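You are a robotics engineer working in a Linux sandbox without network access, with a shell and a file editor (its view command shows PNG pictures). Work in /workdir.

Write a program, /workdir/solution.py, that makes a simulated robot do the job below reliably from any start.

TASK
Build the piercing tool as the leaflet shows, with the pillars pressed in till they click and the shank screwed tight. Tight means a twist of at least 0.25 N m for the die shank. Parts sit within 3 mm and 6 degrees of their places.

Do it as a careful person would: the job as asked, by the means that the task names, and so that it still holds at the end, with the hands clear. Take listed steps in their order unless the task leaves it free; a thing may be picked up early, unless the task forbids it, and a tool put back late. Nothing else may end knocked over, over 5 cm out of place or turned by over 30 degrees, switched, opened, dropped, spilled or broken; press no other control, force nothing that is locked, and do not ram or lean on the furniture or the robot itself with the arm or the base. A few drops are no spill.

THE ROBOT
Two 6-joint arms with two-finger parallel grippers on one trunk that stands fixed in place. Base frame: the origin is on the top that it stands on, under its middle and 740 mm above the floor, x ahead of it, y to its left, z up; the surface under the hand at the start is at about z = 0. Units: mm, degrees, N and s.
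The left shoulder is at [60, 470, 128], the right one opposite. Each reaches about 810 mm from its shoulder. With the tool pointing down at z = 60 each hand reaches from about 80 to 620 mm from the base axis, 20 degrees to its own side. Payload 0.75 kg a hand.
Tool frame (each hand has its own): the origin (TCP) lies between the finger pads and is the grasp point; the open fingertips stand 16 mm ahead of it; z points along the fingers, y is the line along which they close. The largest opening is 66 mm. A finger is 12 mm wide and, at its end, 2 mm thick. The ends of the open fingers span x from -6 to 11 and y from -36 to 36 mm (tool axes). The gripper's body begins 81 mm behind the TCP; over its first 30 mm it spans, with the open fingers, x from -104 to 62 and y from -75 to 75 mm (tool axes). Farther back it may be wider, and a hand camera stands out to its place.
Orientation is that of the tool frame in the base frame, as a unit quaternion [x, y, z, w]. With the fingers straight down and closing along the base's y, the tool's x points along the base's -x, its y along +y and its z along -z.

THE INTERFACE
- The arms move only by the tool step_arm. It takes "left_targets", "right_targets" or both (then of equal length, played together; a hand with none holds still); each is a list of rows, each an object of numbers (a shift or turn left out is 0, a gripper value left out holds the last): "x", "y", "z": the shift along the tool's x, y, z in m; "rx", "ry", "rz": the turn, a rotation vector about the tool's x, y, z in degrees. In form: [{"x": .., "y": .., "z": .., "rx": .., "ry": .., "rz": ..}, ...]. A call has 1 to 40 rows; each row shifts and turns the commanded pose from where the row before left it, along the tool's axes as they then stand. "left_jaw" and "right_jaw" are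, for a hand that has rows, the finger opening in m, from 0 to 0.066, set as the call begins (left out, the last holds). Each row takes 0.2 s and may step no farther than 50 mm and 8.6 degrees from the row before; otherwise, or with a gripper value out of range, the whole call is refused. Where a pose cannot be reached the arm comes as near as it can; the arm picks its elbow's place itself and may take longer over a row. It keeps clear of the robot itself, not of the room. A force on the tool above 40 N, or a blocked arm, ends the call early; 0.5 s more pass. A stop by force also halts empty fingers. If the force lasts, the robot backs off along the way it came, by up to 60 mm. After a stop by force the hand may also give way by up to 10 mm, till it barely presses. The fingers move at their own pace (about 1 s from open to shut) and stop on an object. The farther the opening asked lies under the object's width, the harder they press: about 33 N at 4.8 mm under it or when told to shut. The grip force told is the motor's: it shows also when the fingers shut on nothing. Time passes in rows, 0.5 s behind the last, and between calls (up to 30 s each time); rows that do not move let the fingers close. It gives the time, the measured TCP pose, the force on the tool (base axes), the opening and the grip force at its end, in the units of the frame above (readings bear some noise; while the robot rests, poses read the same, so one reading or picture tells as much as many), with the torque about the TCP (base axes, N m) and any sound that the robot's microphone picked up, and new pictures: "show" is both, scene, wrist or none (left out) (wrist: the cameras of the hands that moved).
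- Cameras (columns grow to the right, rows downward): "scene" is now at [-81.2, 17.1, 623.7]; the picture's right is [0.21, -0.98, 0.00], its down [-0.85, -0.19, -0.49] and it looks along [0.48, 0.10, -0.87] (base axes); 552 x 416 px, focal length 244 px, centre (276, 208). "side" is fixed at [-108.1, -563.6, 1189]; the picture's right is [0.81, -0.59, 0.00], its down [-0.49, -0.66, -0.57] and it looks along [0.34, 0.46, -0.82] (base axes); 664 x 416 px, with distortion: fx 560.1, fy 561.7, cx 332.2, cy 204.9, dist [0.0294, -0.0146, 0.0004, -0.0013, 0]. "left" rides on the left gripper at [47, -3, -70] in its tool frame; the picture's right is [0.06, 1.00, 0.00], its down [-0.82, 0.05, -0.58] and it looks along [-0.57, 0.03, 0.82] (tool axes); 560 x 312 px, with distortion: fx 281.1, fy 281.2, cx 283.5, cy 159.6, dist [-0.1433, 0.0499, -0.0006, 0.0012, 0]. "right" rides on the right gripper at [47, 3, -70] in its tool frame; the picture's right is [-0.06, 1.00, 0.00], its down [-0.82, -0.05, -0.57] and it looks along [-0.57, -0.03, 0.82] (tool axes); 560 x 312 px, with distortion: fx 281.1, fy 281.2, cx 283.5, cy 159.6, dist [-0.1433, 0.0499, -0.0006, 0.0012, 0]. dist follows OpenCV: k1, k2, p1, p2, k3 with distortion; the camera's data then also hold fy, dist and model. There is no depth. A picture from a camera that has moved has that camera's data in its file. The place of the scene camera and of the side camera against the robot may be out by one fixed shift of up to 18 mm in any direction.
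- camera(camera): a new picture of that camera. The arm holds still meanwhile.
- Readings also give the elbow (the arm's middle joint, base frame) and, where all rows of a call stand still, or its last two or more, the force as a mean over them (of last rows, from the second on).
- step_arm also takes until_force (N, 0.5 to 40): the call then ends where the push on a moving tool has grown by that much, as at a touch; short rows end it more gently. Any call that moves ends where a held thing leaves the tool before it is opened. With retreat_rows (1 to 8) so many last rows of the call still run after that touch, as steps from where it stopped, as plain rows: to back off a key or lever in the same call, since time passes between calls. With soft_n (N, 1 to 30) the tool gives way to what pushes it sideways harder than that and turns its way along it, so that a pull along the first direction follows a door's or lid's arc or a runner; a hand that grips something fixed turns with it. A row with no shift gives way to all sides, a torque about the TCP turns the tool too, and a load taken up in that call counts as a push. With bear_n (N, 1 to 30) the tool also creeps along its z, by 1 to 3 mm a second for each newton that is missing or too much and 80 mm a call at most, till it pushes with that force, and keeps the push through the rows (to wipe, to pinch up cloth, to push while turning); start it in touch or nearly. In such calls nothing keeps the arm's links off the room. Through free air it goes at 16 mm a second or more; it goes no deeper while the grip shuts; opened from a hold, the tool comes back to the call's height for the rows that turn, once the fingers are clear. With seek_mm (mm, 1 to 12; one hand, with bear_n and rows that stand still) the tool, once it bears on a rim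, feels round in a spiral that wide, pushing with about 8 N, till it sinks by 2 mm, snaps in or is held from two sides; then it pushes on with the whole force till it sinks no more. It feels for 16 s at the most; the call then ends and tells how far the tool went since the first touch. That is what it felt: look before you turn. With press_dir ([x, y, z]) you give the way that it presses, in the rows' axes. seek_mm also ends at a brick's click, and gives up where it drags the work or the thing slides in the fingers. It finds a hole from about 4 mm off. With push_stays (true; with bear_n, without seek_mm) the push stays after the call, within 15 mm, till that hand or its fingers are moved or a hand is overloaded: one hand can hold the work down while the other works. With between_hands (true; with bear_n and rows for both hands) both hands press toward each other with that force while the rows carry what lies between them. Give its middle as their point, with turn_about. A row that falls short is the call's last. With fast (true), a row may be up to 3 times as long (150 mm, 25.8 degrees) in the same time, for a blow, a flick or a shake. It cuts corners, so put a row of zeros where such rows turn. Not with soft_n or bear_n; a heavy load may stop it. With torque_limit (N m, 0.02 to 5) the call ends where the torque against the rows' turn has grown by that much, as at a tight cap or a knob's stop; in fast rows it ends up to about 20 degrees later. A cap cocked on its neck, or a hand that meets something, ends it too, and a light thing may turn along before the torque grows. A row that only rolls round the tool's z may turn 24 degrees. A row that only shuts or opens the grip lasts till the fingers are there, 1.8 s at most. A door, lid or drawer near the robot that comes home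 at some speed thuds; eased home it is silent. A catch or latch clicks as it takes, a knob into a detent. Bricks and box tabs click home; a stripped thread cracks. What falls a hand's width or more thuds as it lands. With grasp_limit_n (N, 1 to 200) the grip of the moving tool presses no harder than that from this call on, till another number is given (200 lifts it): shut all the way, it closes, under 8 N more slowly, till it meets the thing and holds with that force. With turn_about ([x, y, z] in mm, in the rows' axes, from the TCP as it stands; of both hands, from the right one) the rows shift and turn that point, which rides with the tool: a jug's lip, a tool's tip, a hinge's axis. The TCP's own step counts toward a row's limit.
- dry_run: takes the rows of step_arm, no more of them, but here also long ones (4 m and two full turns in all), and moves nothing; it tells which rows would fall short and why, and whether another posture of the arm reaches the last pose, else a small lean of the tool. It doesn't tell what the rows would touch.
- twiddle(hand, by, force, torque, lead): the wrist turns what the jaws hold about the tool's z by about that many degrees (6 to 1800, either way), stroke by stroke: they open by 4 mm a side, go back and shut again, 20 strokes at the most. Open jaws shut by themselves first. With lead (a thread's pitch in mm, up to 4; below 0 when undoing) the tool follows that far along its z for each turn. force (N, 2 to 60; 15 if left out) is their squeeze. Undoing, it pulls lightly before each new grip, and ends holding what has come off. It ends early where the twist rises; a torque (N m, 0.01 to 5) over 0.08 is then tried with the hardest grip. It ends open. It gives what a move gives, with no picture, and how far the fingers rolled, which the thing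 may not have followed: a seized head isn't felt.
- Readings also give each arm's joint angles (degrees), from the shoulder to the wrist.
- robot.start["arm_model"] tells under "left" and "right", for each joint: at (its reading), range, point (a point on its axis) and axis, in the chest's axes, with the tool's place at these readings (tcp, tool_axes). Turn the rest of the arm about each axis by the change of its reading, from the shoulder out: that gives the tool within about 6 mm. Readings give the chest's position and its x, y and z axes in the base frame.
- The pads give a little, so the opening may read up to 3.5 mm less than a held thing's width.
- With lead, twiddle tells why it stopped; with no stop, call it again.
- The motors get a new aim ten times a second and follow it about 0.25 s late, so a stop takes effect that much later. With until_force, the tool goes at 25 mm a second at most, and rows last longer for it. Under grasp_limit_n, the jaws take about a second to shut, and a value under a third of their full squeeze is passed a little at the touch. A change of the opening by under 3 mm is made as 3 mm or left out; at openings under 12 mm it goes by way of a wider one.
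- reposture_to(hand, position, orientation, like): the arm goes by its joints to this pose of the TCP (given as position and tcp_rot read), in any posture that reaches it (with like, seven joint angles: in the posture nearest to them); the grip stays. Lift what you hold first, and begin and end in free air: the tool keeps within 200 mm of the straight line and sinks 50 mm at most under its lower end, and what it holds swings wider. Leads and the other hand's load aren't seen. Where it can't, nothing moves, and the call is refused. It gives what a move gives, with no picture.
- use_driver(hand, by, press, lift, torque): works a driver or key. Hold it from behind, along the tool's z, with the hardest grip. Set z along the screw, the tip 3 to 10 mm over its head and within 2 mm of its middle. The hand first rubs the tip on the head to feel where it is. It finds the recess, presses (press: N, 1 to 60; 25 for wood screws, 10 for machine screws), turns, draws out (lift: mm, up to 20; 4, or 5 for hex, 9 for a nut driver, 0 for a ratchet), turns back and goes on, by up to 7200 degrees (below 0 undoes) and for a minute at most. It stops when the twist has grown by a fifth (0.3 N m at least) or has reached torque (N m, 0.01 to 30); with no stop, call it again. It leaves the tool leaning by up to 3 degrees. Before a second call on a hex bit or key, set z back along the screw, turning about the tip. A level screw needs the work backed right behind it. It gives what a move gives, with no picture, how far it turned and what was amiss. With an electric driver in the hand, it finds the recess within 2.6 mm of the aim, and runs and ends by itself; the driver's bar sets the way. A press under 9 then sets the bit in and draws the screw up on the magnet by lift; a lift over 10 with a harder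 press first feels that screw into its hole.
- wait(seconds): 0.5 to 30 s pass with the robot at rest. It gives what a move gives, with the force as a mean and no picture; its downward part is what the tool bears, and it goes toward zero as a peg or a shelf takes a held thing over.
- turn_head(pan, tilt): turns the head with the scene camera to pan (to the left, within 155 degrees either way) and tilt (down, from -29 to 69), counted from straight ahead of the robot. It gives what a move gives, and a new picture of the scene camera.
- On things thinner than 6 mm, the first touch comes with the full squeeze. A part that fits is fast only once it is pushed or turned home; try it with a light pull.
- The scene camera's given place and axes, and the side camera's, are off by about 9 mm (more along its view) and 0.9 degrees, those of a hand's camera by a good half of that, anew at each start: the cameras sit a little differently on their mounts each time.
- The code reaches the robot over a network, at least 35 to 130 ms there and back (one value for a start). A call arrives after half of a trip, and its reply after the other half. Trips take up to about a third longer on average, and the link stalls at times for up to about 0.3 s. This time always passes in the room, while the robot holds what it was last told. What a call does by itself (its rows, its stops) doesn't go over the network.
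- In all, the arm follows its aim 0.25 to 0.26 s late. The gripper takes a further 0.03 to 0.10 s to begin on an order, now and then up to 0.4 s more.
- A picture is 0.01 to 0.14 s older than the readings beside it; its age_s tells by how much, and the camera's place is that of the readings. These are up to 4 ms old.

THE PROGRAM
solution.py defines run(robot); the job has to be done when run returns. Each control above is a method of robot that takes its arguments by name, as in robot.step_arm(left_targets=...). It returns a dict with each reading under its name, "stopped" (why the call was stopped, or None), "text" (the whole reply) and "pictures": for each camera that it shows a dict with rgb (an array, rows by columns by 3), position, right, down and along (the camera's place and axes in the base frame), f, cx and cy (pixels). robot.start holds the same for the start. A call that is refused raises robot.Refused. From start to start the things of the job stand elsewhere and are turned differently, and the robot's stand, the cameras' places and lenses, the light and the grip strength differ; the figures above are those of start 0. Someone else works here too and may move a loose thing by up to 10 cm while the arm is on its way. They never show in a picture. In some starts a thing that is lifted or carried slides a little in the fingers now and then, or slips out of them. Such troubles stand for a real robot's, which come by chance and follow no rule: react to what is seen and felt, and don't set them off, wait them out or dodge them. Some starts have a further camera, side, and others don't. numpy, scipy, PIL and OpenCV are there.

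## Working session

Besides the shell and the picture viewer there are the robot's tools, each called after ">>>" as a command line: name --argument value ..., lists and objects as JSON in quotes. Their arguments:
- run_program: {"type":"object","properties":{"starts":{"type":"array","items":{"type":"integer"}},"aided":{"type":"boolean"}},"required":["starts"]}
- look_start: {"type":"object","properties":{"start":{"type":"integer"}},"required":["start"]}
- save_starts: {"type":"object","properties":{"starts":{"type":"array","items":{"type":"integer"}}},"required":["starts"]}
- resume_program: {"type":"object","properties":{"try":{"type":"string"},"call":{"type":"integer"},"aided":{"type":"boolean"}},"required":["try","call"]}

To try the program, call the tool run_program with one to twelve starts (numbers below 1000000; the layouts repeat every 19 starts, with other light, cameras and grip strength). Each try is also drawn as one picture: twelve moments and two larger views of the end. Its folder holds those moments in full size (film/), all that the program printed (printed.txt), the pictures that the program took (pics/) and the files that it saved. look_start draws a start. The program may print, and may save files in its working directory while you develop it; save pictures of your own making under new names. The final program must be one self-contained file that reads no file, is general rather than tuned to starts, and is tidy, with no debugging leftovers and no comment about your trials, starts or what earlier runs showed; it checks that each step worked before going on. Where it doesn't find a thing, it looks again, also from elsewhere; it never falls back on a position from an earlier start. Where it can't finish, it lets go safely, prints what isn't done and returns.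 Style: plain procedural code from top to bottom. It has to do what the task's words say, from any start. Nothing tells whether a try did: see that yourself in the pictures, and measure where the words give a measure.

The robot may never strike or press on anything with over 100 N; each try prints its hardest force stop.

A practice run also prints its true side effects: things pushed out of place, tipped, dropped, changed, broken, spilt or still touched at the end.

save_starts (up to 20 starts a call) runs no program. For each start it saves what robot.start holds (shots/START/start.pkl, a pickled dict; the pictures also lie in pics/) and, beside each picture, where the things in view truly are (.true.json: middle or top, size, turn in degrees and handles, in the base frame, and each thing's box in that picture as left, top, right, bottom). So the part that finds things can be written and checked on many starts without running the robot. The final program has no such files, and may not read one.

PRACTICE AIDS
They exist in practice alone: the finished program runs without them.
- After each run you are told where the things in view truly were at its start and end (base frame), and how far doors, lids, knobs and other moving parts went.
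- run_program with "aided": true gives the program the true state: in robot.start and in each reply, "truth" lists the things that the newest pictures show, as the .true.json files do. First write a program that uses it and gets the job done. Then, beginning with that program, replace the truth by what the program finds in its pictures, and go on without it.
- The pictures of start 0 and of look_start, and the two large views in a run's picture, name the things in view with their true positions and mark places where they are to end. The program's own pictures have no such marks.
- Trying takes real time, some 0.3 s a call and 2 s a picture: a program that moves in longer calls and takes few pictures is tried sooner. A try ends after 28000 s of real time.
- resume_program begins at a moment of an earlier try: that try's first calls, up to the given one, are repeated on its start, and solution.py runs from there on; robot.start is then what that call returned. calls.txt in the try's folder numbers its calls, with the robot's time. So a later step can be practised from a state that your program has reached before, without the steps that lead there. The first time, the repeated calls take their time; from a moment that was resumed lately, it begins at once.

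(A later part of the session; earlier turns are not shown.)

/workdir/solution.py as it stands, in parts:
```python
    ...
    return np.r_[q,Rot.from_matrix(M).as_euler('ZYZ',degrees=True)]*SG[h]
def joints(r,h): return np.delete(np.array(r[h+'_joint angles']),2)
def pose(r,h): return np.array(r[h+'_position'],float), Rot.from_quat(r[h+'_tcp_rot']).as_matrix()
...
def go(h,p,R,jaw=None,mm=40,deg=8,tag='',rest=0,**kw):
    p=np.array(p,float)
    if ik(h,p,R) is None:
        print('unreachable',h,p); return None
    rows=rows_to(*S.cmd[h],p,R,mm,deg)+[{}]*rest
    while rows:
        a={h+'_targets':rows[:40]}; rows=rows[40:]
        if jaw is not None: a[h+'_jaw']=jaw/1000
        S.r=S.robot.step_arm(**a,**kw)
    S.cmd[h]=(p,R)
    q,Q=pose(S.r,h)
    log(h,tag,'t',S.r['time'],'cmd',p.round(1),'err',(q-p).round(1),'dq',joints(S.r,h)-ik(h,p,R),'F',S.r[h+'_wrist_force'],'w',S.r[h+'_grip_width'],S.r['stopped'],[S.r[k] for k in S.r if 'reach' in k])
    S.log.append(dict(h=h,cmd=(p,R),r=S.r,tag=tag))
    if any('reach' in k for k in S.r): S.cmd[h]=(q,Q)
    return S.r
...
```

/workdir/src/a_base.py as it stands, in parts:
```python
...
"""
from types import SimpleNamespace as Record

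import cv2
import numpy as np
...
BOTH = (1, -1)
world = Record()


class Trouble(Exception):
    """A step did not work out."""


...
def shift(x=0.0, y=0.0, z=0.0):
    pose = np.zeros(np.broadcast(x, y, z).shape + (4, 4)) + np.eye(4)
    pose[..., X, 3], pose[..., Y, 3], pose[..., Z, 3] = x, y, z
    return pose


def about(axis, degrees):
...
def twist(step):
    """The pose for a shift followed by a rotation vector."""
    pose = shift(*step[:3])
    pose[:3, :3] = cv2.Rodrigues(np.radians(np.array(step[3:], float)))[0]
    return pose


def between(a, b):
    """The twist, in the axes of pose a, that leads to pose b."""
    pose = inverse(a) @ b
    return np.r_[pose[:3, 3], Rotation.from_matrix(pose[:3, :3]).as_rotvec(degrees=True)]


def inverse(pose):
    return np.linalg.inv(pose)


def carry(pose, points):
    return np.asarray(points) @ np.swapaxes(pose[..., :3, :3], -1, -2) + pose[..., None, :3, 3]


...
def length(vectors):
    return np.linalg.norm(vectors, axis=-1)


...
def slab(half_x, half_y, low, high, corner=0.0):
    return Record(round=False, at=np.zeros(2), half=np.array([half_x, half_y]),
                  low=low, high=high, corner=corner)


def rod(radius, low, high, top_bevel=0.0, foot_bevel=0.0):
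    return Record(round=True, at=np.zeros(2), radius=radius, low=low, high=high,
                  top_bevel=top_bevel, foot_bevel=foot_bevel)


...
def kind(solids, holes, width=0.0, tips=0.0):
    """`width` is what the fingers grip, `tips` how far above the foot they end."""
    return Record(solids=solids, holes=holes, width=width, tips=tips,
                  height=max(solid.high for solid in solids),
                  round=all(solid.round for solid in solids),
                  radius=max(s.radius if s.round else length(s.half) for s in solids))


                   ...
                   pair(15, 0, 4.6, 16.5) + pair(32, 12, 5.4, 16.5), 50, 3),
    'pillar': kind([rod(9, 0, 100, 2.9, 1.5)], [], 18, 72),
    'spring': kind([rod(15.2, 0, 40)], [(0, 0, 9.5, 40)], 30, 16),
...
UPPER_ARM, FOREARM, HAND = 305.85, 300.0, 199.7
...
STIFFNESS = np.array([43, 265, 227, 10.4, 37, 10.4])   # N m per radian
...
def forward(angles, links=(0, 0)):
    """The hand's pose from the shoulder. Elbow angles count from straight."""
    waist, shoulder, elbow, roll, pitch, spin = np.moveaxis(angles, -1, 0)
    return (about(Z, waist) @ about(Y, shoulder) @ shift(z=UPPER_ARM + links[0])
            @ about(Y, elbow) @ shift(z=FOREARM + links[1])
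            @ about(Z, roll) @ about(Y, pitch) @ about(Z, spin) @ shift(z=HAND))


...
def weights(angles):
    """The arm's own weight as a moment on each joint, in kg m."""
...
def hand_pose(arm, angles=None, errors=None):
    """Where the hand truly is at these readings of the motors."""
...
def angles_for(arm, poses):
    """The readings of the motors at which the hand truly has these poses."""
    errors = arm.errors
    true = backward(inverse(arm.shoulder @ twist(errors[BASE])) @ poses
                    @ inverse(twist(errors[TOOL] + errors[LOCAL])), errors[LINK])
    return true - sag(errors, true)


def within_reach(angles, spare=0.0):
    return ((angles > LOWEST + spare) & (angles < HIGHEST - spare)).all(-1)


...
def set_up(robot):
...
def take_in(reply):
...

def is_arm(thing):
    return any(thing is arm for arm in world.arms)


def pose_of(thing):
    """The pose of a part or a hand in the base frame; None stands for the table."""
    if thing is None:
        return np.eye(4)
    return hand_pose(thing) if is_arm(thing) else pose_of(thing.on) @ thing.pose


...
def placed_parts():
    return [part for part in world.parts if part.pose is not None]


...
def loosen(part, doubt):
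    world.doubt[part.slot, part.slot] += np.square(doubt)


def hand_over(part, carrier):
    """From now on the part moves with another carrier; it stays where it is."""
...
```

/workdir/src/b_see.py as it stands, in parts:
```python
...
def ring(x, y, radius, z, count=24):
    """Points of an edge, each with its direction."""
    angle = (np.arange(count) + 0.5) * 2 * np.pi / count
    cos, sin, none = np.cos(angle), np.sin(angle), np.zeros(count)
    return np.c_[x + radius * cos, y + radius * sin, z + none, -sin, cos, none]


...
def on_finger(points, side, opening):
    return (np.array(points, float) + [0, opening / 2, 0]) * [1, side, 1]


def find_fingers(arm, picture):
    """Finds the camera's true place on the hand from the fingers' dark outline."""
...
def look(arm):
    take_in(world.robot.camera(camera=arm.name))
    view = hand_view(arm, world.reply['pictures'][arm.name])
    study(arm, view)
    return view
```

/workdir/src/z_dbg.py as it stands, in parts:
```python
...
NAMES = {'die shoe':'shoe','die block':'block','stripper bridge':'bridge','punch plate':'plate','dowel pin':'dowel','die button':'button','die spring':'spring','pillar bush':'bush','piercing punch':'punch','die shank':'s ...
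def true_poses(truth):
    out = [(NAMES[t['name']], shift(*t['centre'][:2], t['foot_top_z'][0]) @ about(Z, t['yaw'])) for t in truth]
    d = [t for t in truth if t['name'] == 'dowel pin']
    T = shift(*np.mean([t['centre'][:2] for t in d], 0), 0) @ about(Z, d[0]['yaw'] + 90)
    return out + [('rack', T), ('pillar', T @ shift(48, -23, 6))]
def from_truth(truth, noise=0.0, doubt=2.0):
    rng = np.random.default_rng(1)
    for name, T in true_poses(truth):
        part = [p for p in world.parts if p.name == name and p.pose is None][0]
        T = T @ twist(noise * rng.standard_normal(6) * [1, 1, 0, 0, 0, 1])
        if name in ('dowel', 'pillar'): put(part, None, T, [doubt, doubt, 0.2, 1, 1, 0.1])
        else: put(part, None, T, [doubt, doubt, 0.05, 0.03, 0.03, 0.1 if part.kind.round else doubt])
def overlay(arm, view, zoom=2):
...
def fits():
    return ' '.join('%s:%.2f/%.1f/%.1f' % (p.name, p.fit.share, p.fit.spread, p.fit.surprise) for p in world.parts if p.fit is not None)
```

View /workdir/v/a.png

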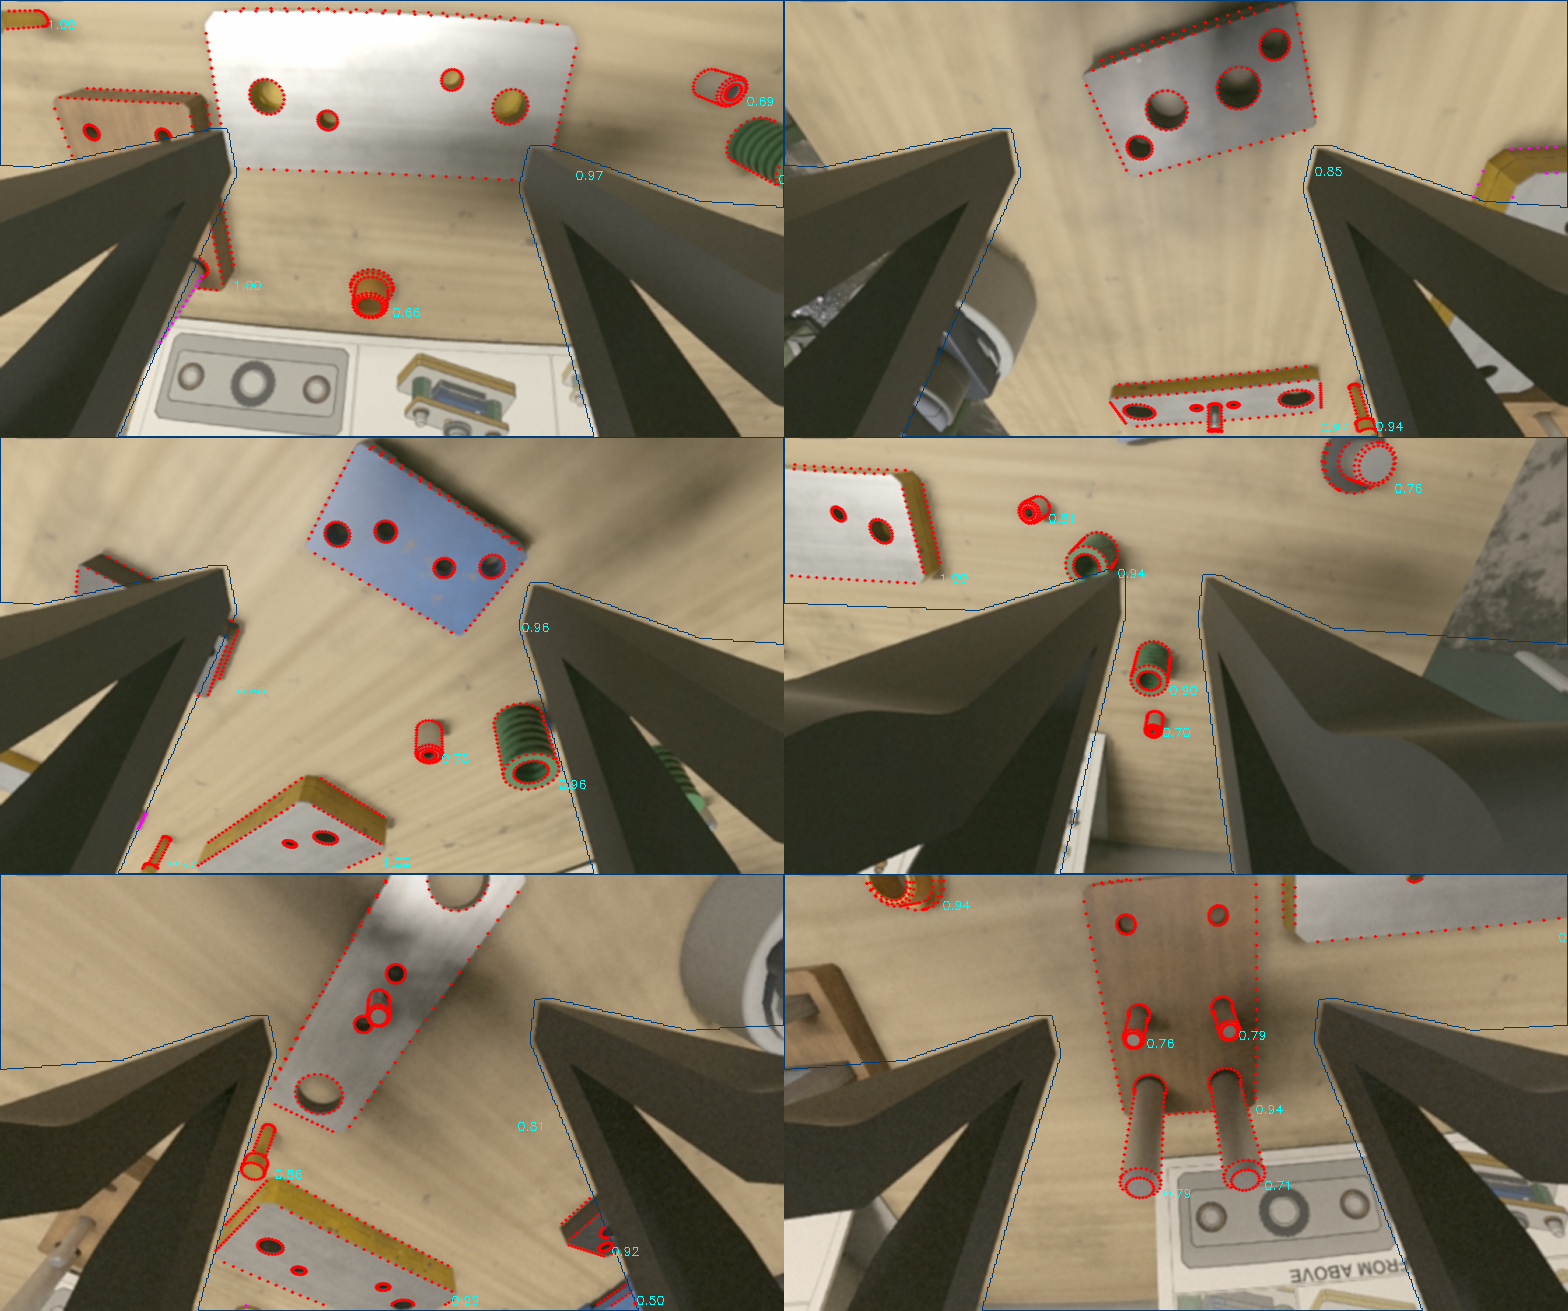

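```bash
cd /workdir/src; python - <<'E'
s=open('a_base.py').read()
s=s.replace("from types import SimpleNamespace as Record\n\n","")
s=s.replace('''world = Record()


class Trouble(Exception):
    """A step did not work out."""
''','''

class Record:
    """A plain bundle of named values."""

    def __init__(self, **values):
        self.__dict__.update(values)


class Trouble(Exception):
    """A step did not work out."""


world = Record()
''')
s=s.replace('''def is_arm(thing):
    return any(thing is arm for arm in world.arms)


''','').replace('is_arm(thing)','thing in world.arms')
s=s.replace("'pillar': kind([rod(9, 0, 100, 2.9, 1.5)], [], 18, 72)","'pillar': kind([rod(9, 0, 100, 2.9, 1.5)], [], 18, 54)")
s=s.replace("at=np.zeros(2), ","")
open('a_base.py','w').write(s)
E
cat > c_move.py <<'E'

# ---------------------------------------------------------------- moving an arm

ROW_KEYS = ('x', 'y', 'z', 'rx', 'ry', 'rz')


def dead_band(arm, angles):
    """A joint rests while its aim leads it by `middle` plus or minus `half`."""
    load = weights(angles)
    middle = -load * [0, 1.1, 1.3, 0, 2.0, 0] + arm.play[:, 0]
    half = [0.27, 0.2, 0.4, 0.1, 0.15, 0.35] + abs(load) * [0, 0.55, 0, 0, 0, 0] + arm.play[:, 1]
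    return middle, np.maximum(half, 0.03)


def learn_dead_band(arm, miss, sides, way):
    """Corrects each joint's dead band by what it fell short of its goal."""
    for joint in range(6):
        doubt = arm.play_doubt[joint] + np.diag([0.02 + 0.12 * way, 0.008 + 0.02 * way]) ** 2
        slope = np.array([1, sides[joint]])
        gain = doubt @ slope / (slope @ doubt @ slope + (0.02 + 0.05 * way) ** 2)
        arm.play[joint] += gain * np.clip(miss[joint], -1, 1)
        arm.play_doubt[joint] = doubt - np.outer(gain, slope @ doubt)


def take_aim(arm):
    """Gives the arm a known aim that holds it where it is."""
    arm.aim = arm.angles + dead_band(arm, arm.angles)[0]
    pose = arm.shoulder @ forward(arm.aim)
    take_in(world.robot.reposture_to(
        hand=arm.name, position=pose[:3, 3].tolist(), like=list(world.reply[arm.name + '_joint angles']),
        orientation=Rotation.from_matrix(pose[:3, :3]).as_quat().tolist()))


def send(arm, aims, jaw=None, **options):
    """Plays joint aims as rows. Returns False if the robot stopped short."""
    rows, last = [], arm.aim
    for aim in aims:
        step = between(forward(last), forward(aim))
        count = int(max(length(step[:3]) / 42, length(step[3:]) / 7.8)) + 1
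        poses = forward(np.linspace(last, aim, count + 1))
        rows += [dict(zip(ROW_KEYS, (between(a, b) / [1000, 1000, 1000, 1, 1, 1]).tolist()))
                 for a, b in zip(poses, poses[1:])]
        last = aim
    if jaw is not None:
        options[arm.name + '_jaw'] = float(np.clip(jaw, 0, 66)) / 1000
    for first in range(0, len(rows), 40):
        take_in(world.robot.step_arm(**{arm.name + '_targets': rows[first:first + 40]}, **options))
        if world.reply['stopped'] or any('out of reach' in key for key in world.reply):
            take_aim(arm)
            return False
    arm.aim = last
    return True


def torques(angles, wrench):
    """The joint torques with which the hand exerts a force and a torque at its TCP."""
    poses = forward(np.vstack([angles, angles + 0.01 * np.eye(6)]))
    steps = np.array([between(poses[0], pose) for pose in poses[1:]]) / 0.01
    turn = poses[0, :3, :3]
    return np.degrees(steps[:, :3]) @ turn.T @ wrench[:3] / 1000 + steps[:, 3:] @ turn.T @ wrench[3:]


def drive(arm, path, jaw=None, rest=1, free=True, wrenches=None):
    """Leads the joints through a path of readings, ahead of their friction."""
    middle, half = dead_band(arm, arm.angles)
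    sides = np.clip((arm.aim - arm.angles - middle) / half, -1, 1)
    start, last, aims = arm.angles, arm.angles, []
    for index, angles in enumerate(path):
        middle, half = dead_band(arm, angles)
        sides = np.clip(sides + (angles - last) / [0.03, 0.03, 0.04, 0.1, 0.1, 0.15], -1, 1)
        extra = 0
        if wrenches is not None:
            extra = np.degrees(torques(angles, wrenches[index]) / STIFFNESS)
            sides = np.clip(2 * extra / half, -1, 1)
        aims.append(angles + middle + half * sides + extra)
        last = angles
    done = send(arm, aims + aims[-1:] * rest, jaw)
    if done and free:
        learn_dead_band(arm, last - arm.angles, sides, min(1, length(last - start) / 20))
    return done


def eased(count):
    """Shares of a way that begin and end slowly."""
    share = np.arange(1, count + 1) / count
    return share * share * (3 - 2 * share)


def glide(arm, goal, pace=12.0, **options):
    """Moves the hand along a straight line, by about `pace` mm a row."""
    start = hand_pose(arm)
    way = between(start, goal)
    count = int(max(length(way[:3]) / pace, length(way[3:]) / 3)) + 2
    path = angles_for(arm, np.array([start @ twist(way * share) for share in eased(count)]))
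    if not within_reach(path[-1], -4):
        raise Trouble(f'the {arm.name} hand cannot reach')
    return drive(arm, path, **options)


def settle(arm, goal, point=(0, 0, 0), within=0.35):
    """Corrects the hand till `point` on it is at its goal, and returns what is left."""
    for attempt in range(7):
        miss = (carry(goal, [point]) - carry(hand_pose(arm), [point]))[0]
        turn = length(between(goal, hand_pose(arm))[3:])
        if attempt == 6 or (length(miss * [1, 1, 0.5]) < within and turn < within):
            return miss
        glide(arm, goal, pace=2, rest=2)


def set_jaw(arm, opening):
    send(arm, [arm.aim] * 4, opening)


def raised(arm, pose, height):
    """Joint angles with the hand at least that high, drawn in if it has to be."""
    pose = shift(z=max(0, height - pose[Z, 3])) @ pose
    wrist = pose[:3, 3] - HAND * pose[:3, Z] - arm.shoulder[:3, 3]
    reach = np.sqrt(max(588 ** 2 - wrist[Z] ** 2, 1))
    if height and length(wrist[:2]) > reach:
        pose = shift(*wrist[:2] * (reach / length(wrist[:2]) - 1)) @ pose
    return angles_for(arm, pose)


def true_poses(arm, angles):
    return hand_pose(arm, np.asarray(angles))


def route(arm, goal, opening):
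    """The lowest way through joint space that keeps clear of everything."""
    start, end = hand_pose(arm), angles_for(arm, goal)
    things = obstacles()
    points, pads = hand_points(arm, opening)
    ends = np.array([start, goal])
    tight = np.minimum(clearance(ends, points, pads, things), 3) - 1.5
    best = None
    for height in (0, 70, 100, 130, 160, 190, 220, 260, 300):
        corners = [arm.angles] + [raised(arm, pose, height) for pose in ends if pose[Z, 3] < height - 5] + [end]
        if not within_reach(np.array(corners[1:]), -4).all():
            continue
        path = np.vstack([np.linspace(a, b, 3 + int(abs(b - a).max() / 1.5))
                          for a, b in zip(corners, corners[1:])])
        poses = true_poses(arm, path)
        gone = np.r_[0, np.cumsum(length(np.diff(carry(poses, [(0, 0, 0), (60, 0, 0)]), axis=0)).max(1))]
        wanted = np.minimum(np.minimum(tight[0] + 0.3 * gone, tight[1] + 0.3 * (gone[-1] - gone)), 20)
        spare = (clearance(poses, points, pads, things) - wanted).min()
        if best is None or spare > best[0]:
            best = spare, corners
        if spare >= 0:
            break
    if best is None or best[0] < -12:
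        raise Trouble(f'the {arm.name} hand has no free way')
    return best[1]


def travel(arm, goal, jaw=None):
    """Takes the hand to a pose through free air."""
    corners = route(arm, goal, max(arm.opening, jaw or 0))
    path = []
    for a, b in zip(corners, corners[1:]):
        way = between(*true_poses(arm, [a, b]))
        count = int(max(length(way[:3]) / 24, abs(b - a)[:5].max() / 4, abs(b - a)[5] / 5, length(way[3:]) / 5))
        path += [a + share * (b - a) for share in eased(count + 3)]
    if not drive(arm, path, jaw, rest=3):
        raise Trouble(f'the {arm.name} arm was stopped: {world.reply["text"][:200]}')


def over(arm, x, y, z, tilt=0.0, turn=0.0):
    """A hand pose that faces away from the shoulder, the fingers tilted outward."""
    facing = np.degrees(np.arctan2(y - arm.shoulder[Y, 3], x - arm.shoulder[X, 3]))
    return shift(x, y, z) @ about(Z, facing + turn) @ about(Y, 180 - tilt)


def park(arm):
    goal = over(arm, 320, 430 * arm.side, 260)
    if length(goal[:3, 3] - hand_pose(arm)[:3, 3]) > 30:
        travel(arm, goal)

E
cat > d_plan.py <<'E'

# ---------------------------------------------------------------- keeping clear

def grid(xs, ys, zs):
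    return np.stack(np.meshgrid(xs, ys, zs), -1).reshape(-1, 3).astype(float)


def finger_points():
    """Points on one finger, from its inner face."""
    points = []
    for z in (15.5, 12, 8, 4, 0, -6, -13, -21, -30, -40, -52, -66):
        back = 15.5 - z
        xs = np.linspace(-1.4 - 0.36 * back, 8.4 + 0.2 * back, 3 + int(back > 6) + int(back > 30))
        points.append(grid(xs, np.linspace(0, 2.3 + 0.44 * back, 2 + int(back > 30)), [z]))
    return np.vstack(points)


FINGER = finger_points()
BODY = np.vstack([grid(np.linspace(-35, 35, 6), np.linspace(-75, 75, 11), [-81]),
                  grid(np.linspace(-104, -48, 5), np.linspace(-32, 32, 5), [-81]),
                  grid([44, 62], [-14, 0, 14], [-81, -62]),
                  grid([-110, 62], [-32, 32], [-115, -150]),
                  grid([-35, 35], [-75, 75], [-115]),
                  grid([-45, 45], [-45, 45], [-170, -220])])


def surface_of(shape):
    points = []
    for solid in shape.solids:
        for z in np.linspace(solid.low, solid.high, 2 + int((solid.high - solid.low) / 20)):
            if solid.round:
                points.append(ring(0, 0, solid.radius, z, 10)[:, :3])
            else:
                points.append(grid(*(np.linspace(-h, h, 2 + int(h / 6)) for h in solid.half), [z]))
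    return np.vstack(points)


def hand_points(arm, opening):
    """Points on the hand and on what it holds, and the extra room that each needs."""
    points = [BODY] + [on_finger(FINGER, side, opening) for side in BOTH]
    if arm is not None and arm.held is not None:
        points.append(carry(arm.held.pose, surface_of(arm.held.kind)))
    points = np.vstack(points)
    return points, np.where(np.arange(len(points)) < len(BODY), 5.0, 0.0)


def obstacles(without=None):
    return world.clutter + [(part.kind, pose_of(part)) for part in placed_parts()
                            if part.on not in world.arms and part is not without]


def clearance(poses, points, pads, things):
    """For each pose, the least distance of its points to the things and the table."""
    at = carry(poses, points)
    room = at[..., Z].copy()
    for shape, pose in things:
        middle = carry(pose, [(0, 0, shape.height / 2)])[0]
        near = length(poses[..., :3, 3] - middle) < np.hypot(shape.radius, shape.height / 2) + 230
        if not near.any():
            continue
        local = carry(inverse(pose), at[near])
        for solid in shape.solids:
            if solid.round:
                aside = np.hypot(local[..., X], local[..., Y]) - solid.radius
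            else:
                x, y = abs(local[..., X]) - solid.half[X], abs(local[..., Y]) - solid.half[Y]
                aside = np.hypot(np.maximum(x, 0), np.maximum(y, 0)) + np.minimum(np.maximum(x, y), 0)
            above = np.maximum(solid.low - local[..., Z], local[..., Z] - solid.high)
            gap = np.hypot(np.maximum(aside, 0), np.maximum(above, 0)) + np.minimum(np.maximum(aside, above), 0)
            room[near] = np.minimum(room[near], gap)
    return (room - pads).min(-1)


# ---------------------------------------------------------------- choosing a grip

TILTS = (0, 8, 16, 24, 32, 40)
GRIP_POINT = np.array([3.5, 0, 11])


def grip_pose(tips, tilt, yaw):
    """The hand's pose on an upright part, its lowest corner `tips` above the foot."""
    angle = np.radians(tilt)
    height = tips + 4.5 * np.cos(angle) + 4.9 * abs(np.sin(angle))
    return about(Z, yaw) @ shift(z=height) @ about(Y, 180 - tilt) @ shift(*-GRIP_POINT)


def yaws_of(shape):
    return np.arange(0, 360, 15.0) if shape.round else np.array([0.0, 180.0])


def strain(arm, poses, opening, rise, back, things):
    """How awkward each hand pose is, with room to rise and to back off; inf if it cannot be."""
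    cost = np.full(len(poses), np.inf)
    stages = np.array([shift(z=rise * share) @ poses for share in (0, 0.3, 0.65, 1)]
                      + [poses @ shift(z=-back * share) for share in (0.3, 1)])
    angles = angles_for(arm, stages)
    able = within_reach(angles, 3).all(0)
    if able.any():
        points, pads = hand_points(None, opening)
        room = clearance(stages[:, able], points, pads, things).min(0)
        angles = angles[:, able]
        cost[able] = (np.where(room > 0.8, 3 / np.maximum(room, 0.8), np.inf)
                      + np.square(np.maximum(0, 32 - angles[..., 2].min(0)) / 12)
                      + np.square(np.maximum(0, angles[..., 2].max(0) - 125) / 12)
                      + np.square(angles[0, :, 5] / 130) + np.square(angles[0, :, 3] / 50))
    return cost


def best_move(part, source, goal, rise_out, rise_in):
    """The best arm and grip for taking an upright part from one pose to another."""
    shape, things = part.kind, obstacles(part)
    yaws = yaws_of(shape)
    best = Record(cost=np.inf)
    for tilt in TILTS:
        toll = (tilt / 16) ** 2
        if toll >= best.cost or shape.tips * np.sin(np.radians(tilt)) > 23:
            break
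        grips = grip_pose(shape.tips, tilt, yaws)
        for arm in world.arms:
            taking = strain(arm, source @ grips, shape.width + 14, rise_out,
                            shape.height - shape.tips + 12, things)
            if taking.min() == np.inf:
                continue
            giving = strain(arm, goal @ grips, shape.width + 6, rise_in, 25, things)
            cost = toll + taking.min() + giving.min()
            if cost < best.cost:
                best = Record(cost=cost, arm=arm, tilt=tilt, grip=grips[taking.argmin()],
                              turn=yaws[giving.argmin()] - yaws[taking.argmin()])
    return best

E
python - <<'E'
s=open('/workdir/src/z_dbg.py').read().replace('true_poses(','truth_poses(')
s+='''
DBG = Record(log=[], n=0, truth=None)
def log(*a):
    with open('log.txt', 'a') as f: print(*a, file=f)
class Spy:
    def __init__(self, robot): self.robot = robot; self.start = robot.start; self.Refused = robot.Refused
    def __getattr__(self, name):
        def call(**kw):
            r = getattr(self.robot, name)(**kw); DBG.n += 1
            if r.get('truth'): DBG.truth = r['truth']
            extra = {k: v for k, v in r.items() if not any(k.startswith(p) for p in ('left_', 'right_', 'chest', 'head pan', 'left joints', 'right joints')) and k not in ('time', 'text', 'pictures', 'truth') and v}
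            if extra: log('   !', DBG.n, name, extra)
            DBG.log.append(dict(n=DBG.n, call=name, kw=kw, r={k: v for k, v in r.items() if k != 'pictures'}))
            return r
        return call
def snapshot():
    return pickle.dumps({k: v for k, v in world.__dict__.items() if k not in ('robot', 'reply')}) if False else None
_drive = drive if 'drive' in globals() else None
def drive(arm, path, jaw=None, rest=1, free=True, wrenches=None):
    a0 = arm.angles; done = _drive(arm, path, jaw, rest, free, wrenches)
    T = hand_pose(arm); miss = T[:3, 3] - hand_pose(arm, path[-1])[:3, 3]
    DBG.log[-1].update(arm=arm.name, q0=a0, goal=path[-1], path=np.array(path), q=arm.angles, aim=arm.aim, free=free, held=arm.held and arm.held.name)
    log('  ', DBG.n, arm.name[0], 'rows', len(path), 'at', T[:3, 3].round(1), 'miss', miss.round(1), 'dq', (arm.angles - path[-1]).round(2), 'F', arm.force.round(0), 'w', arm.opening, '' if free else 'contact')
    return done
_study = study
def study(arm, view):
    b = hand_pose(arm); _study(arm, view)
    log('  ', DBG.n, 'LOOK', arm.name[0], between(b, hand_pose(arm)).round(1), fits())
    im = overlay(arm, view, 1.5); cv2.putText(im, '%d %s' % (DBG.n, getattr(DBG, 'tag', '')), (5, 455), 0, 0.7, (0, 255, 255), 2)
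    cv2.imwrite('o%04d.jpg' % DBG.n, im)
def truth_of(name):
    return [(t['centre'], t['foot_top_z'], t['tilt'], t['yaw']) for t in DBG.truth or [] if NAMES.get(t['name']) == name]
def dump(): pickle.dump(DBG.log, open('log.pkl', 'wb'))
def aided_start(robot):
    set_up(Spy(robot)); DBG.truth = robot.start['truth']
    for arm in world.arms:
        arm.camera = find_fingers(arm, robot.start['pictures'][arm.name])[0]
        take_aim(arm)
    from_truth(robot.start['truth'])
    R = world.rack.pose
    world.clutter = [(kind([rod(45, 0, 60), rod(28, 60, 300)], []), shift(-5, 0)),
                     (kind([slab(50, 900, 0, 400)], []), shift(R[X, 3] + 235, 0) @ about(Y, 15) @ shift(z=-20)),
                     (kind([slab(70, 250, 0, 100)], []), R @ shift(30, -420))]
    s = world.shoe.pose[:3, 3]
    for arm in world.arms: park(arm)
    for arm in world.arms:
        for k, (d, z, turn) in enumerate(((90, 230, 0), (60, 170, 40), (140, 200, -40))):
            v = s[:2] - arm.shoulder[:2, 3]; r = min(length(v) - d, 480); p = arm.shoulder[:2, 3] + v / length(v) * r
            travel(arm, over(arm, *p, z, 10, turn)); look(arm)
        park(arm)
'''
open('/workdir/src/z_dbg.py','w').write(s)
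E
cat > /workdir/dev/build.sh <<'E'
#!/bin/bash
# usage: build.sh files...   (names in src without .py)
cd /workdir/src; for f in "$@"; do cat $f.py; done > /workdir/solution.py; python -m py_compile /workdir/solution.py
E
chmod +x /workdir/dev/build.sh
cat > t1.py <<'E'
def pick(arm, part, grip):
    shape = part.kind; back = shape.height - shape.tips + 12
    travel(arm, pose_of(part) @ grip @ shift(z=-back), min(66, shape.width + 16))
    look(arm)
    glide(arm, pose_of(part) @ grip @ shift(z=-6), 6)
    glide(arm, pose_of(part) @ grip, 2)
    log('settle', settle(arm, pose_of(part) @ grip, GRIP_POINT, 0.5))
    look(arm)
    b = hand_pose(arm)
    set_jaw(arm, 0)
    log('closed', arm.opening, world.reply[arm.name + '_finger_force'], between(b, hand_pose(arm)), arm.force)
    hand_over(part, arm); arm.held = part; loosen(part, [0.7, 0.7, 0.3, 1, 1, 0.1 if shape.round else 1])
    p0 = part.pose
    look(arm); log('in hand change', between(p0, part.pose), truth_of(part.name))
def insert(arm, part, seat, mouth):
    at = lambda h: pose_of(world.shoe) @ shift(z=h - seat[Z, 3]) @ seat @ inverse(part.pose)
    foot = lambda: (inverse(pose_of(world.shoe)) @ pose_of(part))
    travel(arm, at(mouth + 14)); p0 = part.pose
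    look(arm); log('in hand change', between(p0, part.pose))
    glide(arm, at(mouth + 5), 2); look(arm)
    glide(arm, at(mouth + 2), 1)
    log('settle', settle(arm, at(mouth + 2), part.pose[:3, 3]))
    h = mouth + 2
    low = max(seat[Z, 3] - 6, 27 - part.kind.tips)
    while h > low:
        h = max(low, h - (3 if h > mouth - 6 else 6))
        glide(arm, at(h), 1.5, free=False); d = between(seat, foot())
        log('h', h, 'foot', foot()[Z, 3].round(1), d.round(1))
        if foot()[Z, 3] - h > 3: break
    look(arm); log(truth_of(part.name))
    hand_over(part, world.shoe); arm.held = None
    glide(arm, hand_pose(arm), free=False)
    set_jaw(arm, part.kind.width + 10); loosen(part, [0.5, 0.5, 4, 1, 1, 0.3])
    glide(arm, hand_pose(arm) @ shift(z=-45), 6); look(arm)
    log('placed', between(seat, part.pose), truth_of(part.name))
def run(robot):
    try:
        aided_start(robot)
        for name, x, y, z, mouth, out in (('dowel', 32, 12, 8, 24, 26), ('dowel', -32, -12, 8, 24, 26), ('block', 0, 0, 24, None, 20), ('button', 15, 0, 24, 40, 20), ('button', -15, 0, 24, 40, 20), ('bridge', 0, 0, 40, None, 20)):
            if mouth is None: mouth = max(p.pose[Z, 3] + 50 for p in world.parts if p.name == 'dowel')
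            seat = shift(x, y, z); DBG.tag = name
            low = max(z, {'button': 31}.get(name, 0))
            moves = [(best_move(p, pose_of(p), pose_of(world.shoe) @ shift(x, y, low), out, mouth + 14 - low), p) for p in world.parts if p.name == name and not p.built]
            m, part = min(moves, key=lambda a: a[0].cost)
            log('====', name, m.__dict__.get('tilt'), m.cost)
            arm = m.arm
            for other in world.arms:
                if other is not arm: park(other)
            pick(arm, part, m.grip)
            glide(arm, shift(z=out) @ hand_pose(arm), 4, free=False)
            p0 = part.pose; look(arm); log('lifted', between(p0, part.pose), arm.opening, truth_of(name))
            if name == 'button': part.kind = Record(**{**part.kind.__dict__, 'tips': -4})
            insert(arm, part, seat @ about(Z, m.turn), mouth); part.built = True
    finally:
        dump()
E
/workdir/dev/build.sh a_base b_see c_move d_plan z_dbg t1
```

```text
(no output)
```

>>> run_program --starts '[0]' --aided true

```text
start 0: the program crashed; ended at 14 s after 6 calls; force stops 0; side effects: none; picture: runs/011_start0/film.png
truly, at the start (base frame, mm): die shoe middle [358.0, 71.0, 12.0], turned -94.0 degrees; die block middle [142.0, 210.0, 8.0], turned -36.0 degrees; stripper bridge middle [462.0, 282.0, 9.0], turned -111.0 degrees; punch plate middle [204.0, -118.0, 17.0], turned 91.0 degrees; dowel pin middle [354.0, -63.0, 31.0], turned -93.0 degrees; die button middle [375.0, 265.0, 11.0], turned -149.0 degrees; die spring middle [250.0, 112.0, 20.0], turned -110.0 degrees; pillar bush middle [469.0, -263.0, 12.0], turned 47.0 degrees; piercing punch middle [259.0, -99.0, 19.0], turned 97.0 degrees; dowel pin middle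 [352.0, -109.0, 31.0], turned -93.0 degrees; die button middle [402.0, -205.0, 11.0], turned -166.0 degrees; die spring middle [238.0, 202.0, 20.0], turned 84.0 degrees; pillar bush middle [483.0, 6.0, 12.0], turned 105.0 degrees; piercing punch middle [499.0, 104.0, 19.0], turned -38.0 degrees; die shank middle [228.0, 466.0, 21.0], turned -21.0 degrees; guide pillar middle [402.0, -65.0, 56.0], turned -93.0 degrees
truly, at the end (base frame, mm): die shoe middle [358.0, 71.0, 12.0], turned -94.0 degrees; die block middle [142.0, 210.0, 8.0], turned -36.0 degrees; stripper bridge middle [462.0, 282.0, 9.0], turned -111.0 degrees; punch plate middle [204.0, -118.0, 17.0], turned 91.0 degrees; dowel pin middle [354.0, -63.0, 31.0], turned -93.0 degrees; die button middle [375.0, 265.0, 11.0], turned -149.0 degrees; die spring middle [250.0, 112.0, 20.0], turned -110.0 degrees; pillar bush middle [469.0, -263.0, 12.0], turned 47.0 degrees; piercing punch middle [259.0, -99.0, 19.0], turned 97.0 degrees; dowel pin middle [352.0, -109.0, 31.0], turned -93.0 degrees; die button middle [402.0, -205.0, 11.0], turned -166.0 degrees; die spring middle [238.0, 202.0, 20.0], turned 84.0 degrees; pillar bush middle [483.0, 6.0, 12.0], turned 105.0 degrees; piercing punch middle [499.0, 104.0, 19.0], turned -38.0 degrees; die shank middle [228.0, 466.0, 21.0], turned -21.0 degrees; guide pillar middle [402.0, -65.0, 56.0], turned -93.0 degrees
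Traceback (most recent call last):
  File "solution.py", line 1022, in run
    aided_start(robot)
    ~~~~~~~~~~~^^^^^^^
  File "solution.py", line 983, in aided_start
    travel(arm, over(arm, *p, z, 10, turn)); look(arm)
                                             ~~~~^^^^^
  File "solution.py", line 591, in look
    take_in(world.robot.camera(camera=arm.name))
    ~~~~~~~^^^^^^^^^^^^^^^^^^^^^^^^^^^^^^^^^^^^^
  File "solution.py", line 236, in take_in
    pose = shift(*reply[arm.name + '_position'])
                  ~~~~~^^^^^^^^^^^^^^^^^^^^^^^^
KeyError: 'left_position'
```

```bash
cd /workdir/src; python - <<'E'
s=open('b_see.py').read()
s=s.replace("    take_in(world.robot.camera(camera=arm.name))\n","    send(arm, [arm.aim], show='wrist')\n")
open('b_see.py','w').write(s)
E
/workdir/dev/build.sh a_base b_see c_move d_plan z_dbg t1
```

```text
(no output)
```

>>> run_program --starts '[0]' --aided true

```text
start 0: the program crashed; ended at 216 s after 113 calls; force stops 0; side effects: none; picture: runs/012_start0/film.png
truly, at the start (base frame, mm): die shoe middle [358.0, 71.0, 12.0], turned -94.0 degrees; die block middle [142.0, 210.0, 8.0], turned -36.0 degrees; stripper bridge middle [462.0, 282.0, 9.0], turned -111.0 degrees; punch plate middle [204.0, -118.0, 17.0], turned 91.0 degrees; dowel pin middle [354.0, -63.0, 31.0], turned -93.0 degrees; die button middle [375.0, 265.0, 11.0], turned -149.0 degrees; die spring middle [250.0, 112.0, 20.0], turned -110.0 degrees; pillar bush middle [469.0, -263.0, 12.0], turned 47.0 degrees; piercing punch middle [259.0, -99.0, 19.0], turned 97.0 degrees; dowel pin middle [352.0, -109.0, 31.0], turned -93.0 degrees; die button middle [402.0, -205.0, 11.0], turned -166.0 degrees; die spring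 middle [238.0, 202.0, 20.0], turned 84.0 degrees; pillar bush middle [483.0, 6.0, 12.0], turned 105.0 degrees; piercing punch middle [499.0, 104.0, 19.0], turned -38.0 degrees; die shank middle [228.0, 466.0, 21.0], turned -21.0 degrees; guide pillar middle [402.0, -65.0, 56.0], turned -93.0 degrees
truly, at the end (base frame, mm): die shoe middle [358.0, 71.0, 12.0], turned -95.0 degrees; die block middle [361.0, 66.0, 67.0], turned -96.0 degrees; stripper bridge middle [462.0, 282.0, 9.0], turned -111.0 degrees; punch plate middle [204.0, -118.0, 17.0], turned 91.0 degrees; dowel pin middle [349.0, 101.0, 42.0], turned -94.0 degrees; die button middle [375.0, 265.0, 11.0], turned -149.0 degrees; die spring middle [250.0, 112.0, 20.0], turned -110.0 degrees; pillar bush middle [469.0, -263.0, 12.0], turned 47.0 degrees; piercing punch middle [259.0, -99.0, 19.0], turned 97.0 degrees; dowel pin middle [368.0, 37.0, 35.0], turned -61.0 degrees; die button middle [402.0, -205.0, 11.0], turned -166.0 degrees; die spring middle [238.0, 202.0, 20.0], turned 84.0 degrees; pillar bush middle [483.0, 6.0, 12.0], turned 105.0 degrees; piercing punch middle [499.0, 104.0, 19.0], turned -38.0 degrees; die shank middle [228.0, 466.0, 21.0], turned -21.0 degrees; guide pillar middle [402.0, -65.0, 56.0], turned -93.0 degrees
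Traceback (most recent call last):
  File "solution.py", line 1030, in run
    arm = m.arm
          ^^^^^
AttributeError: 'Record' object has no attribute 'arm'
```

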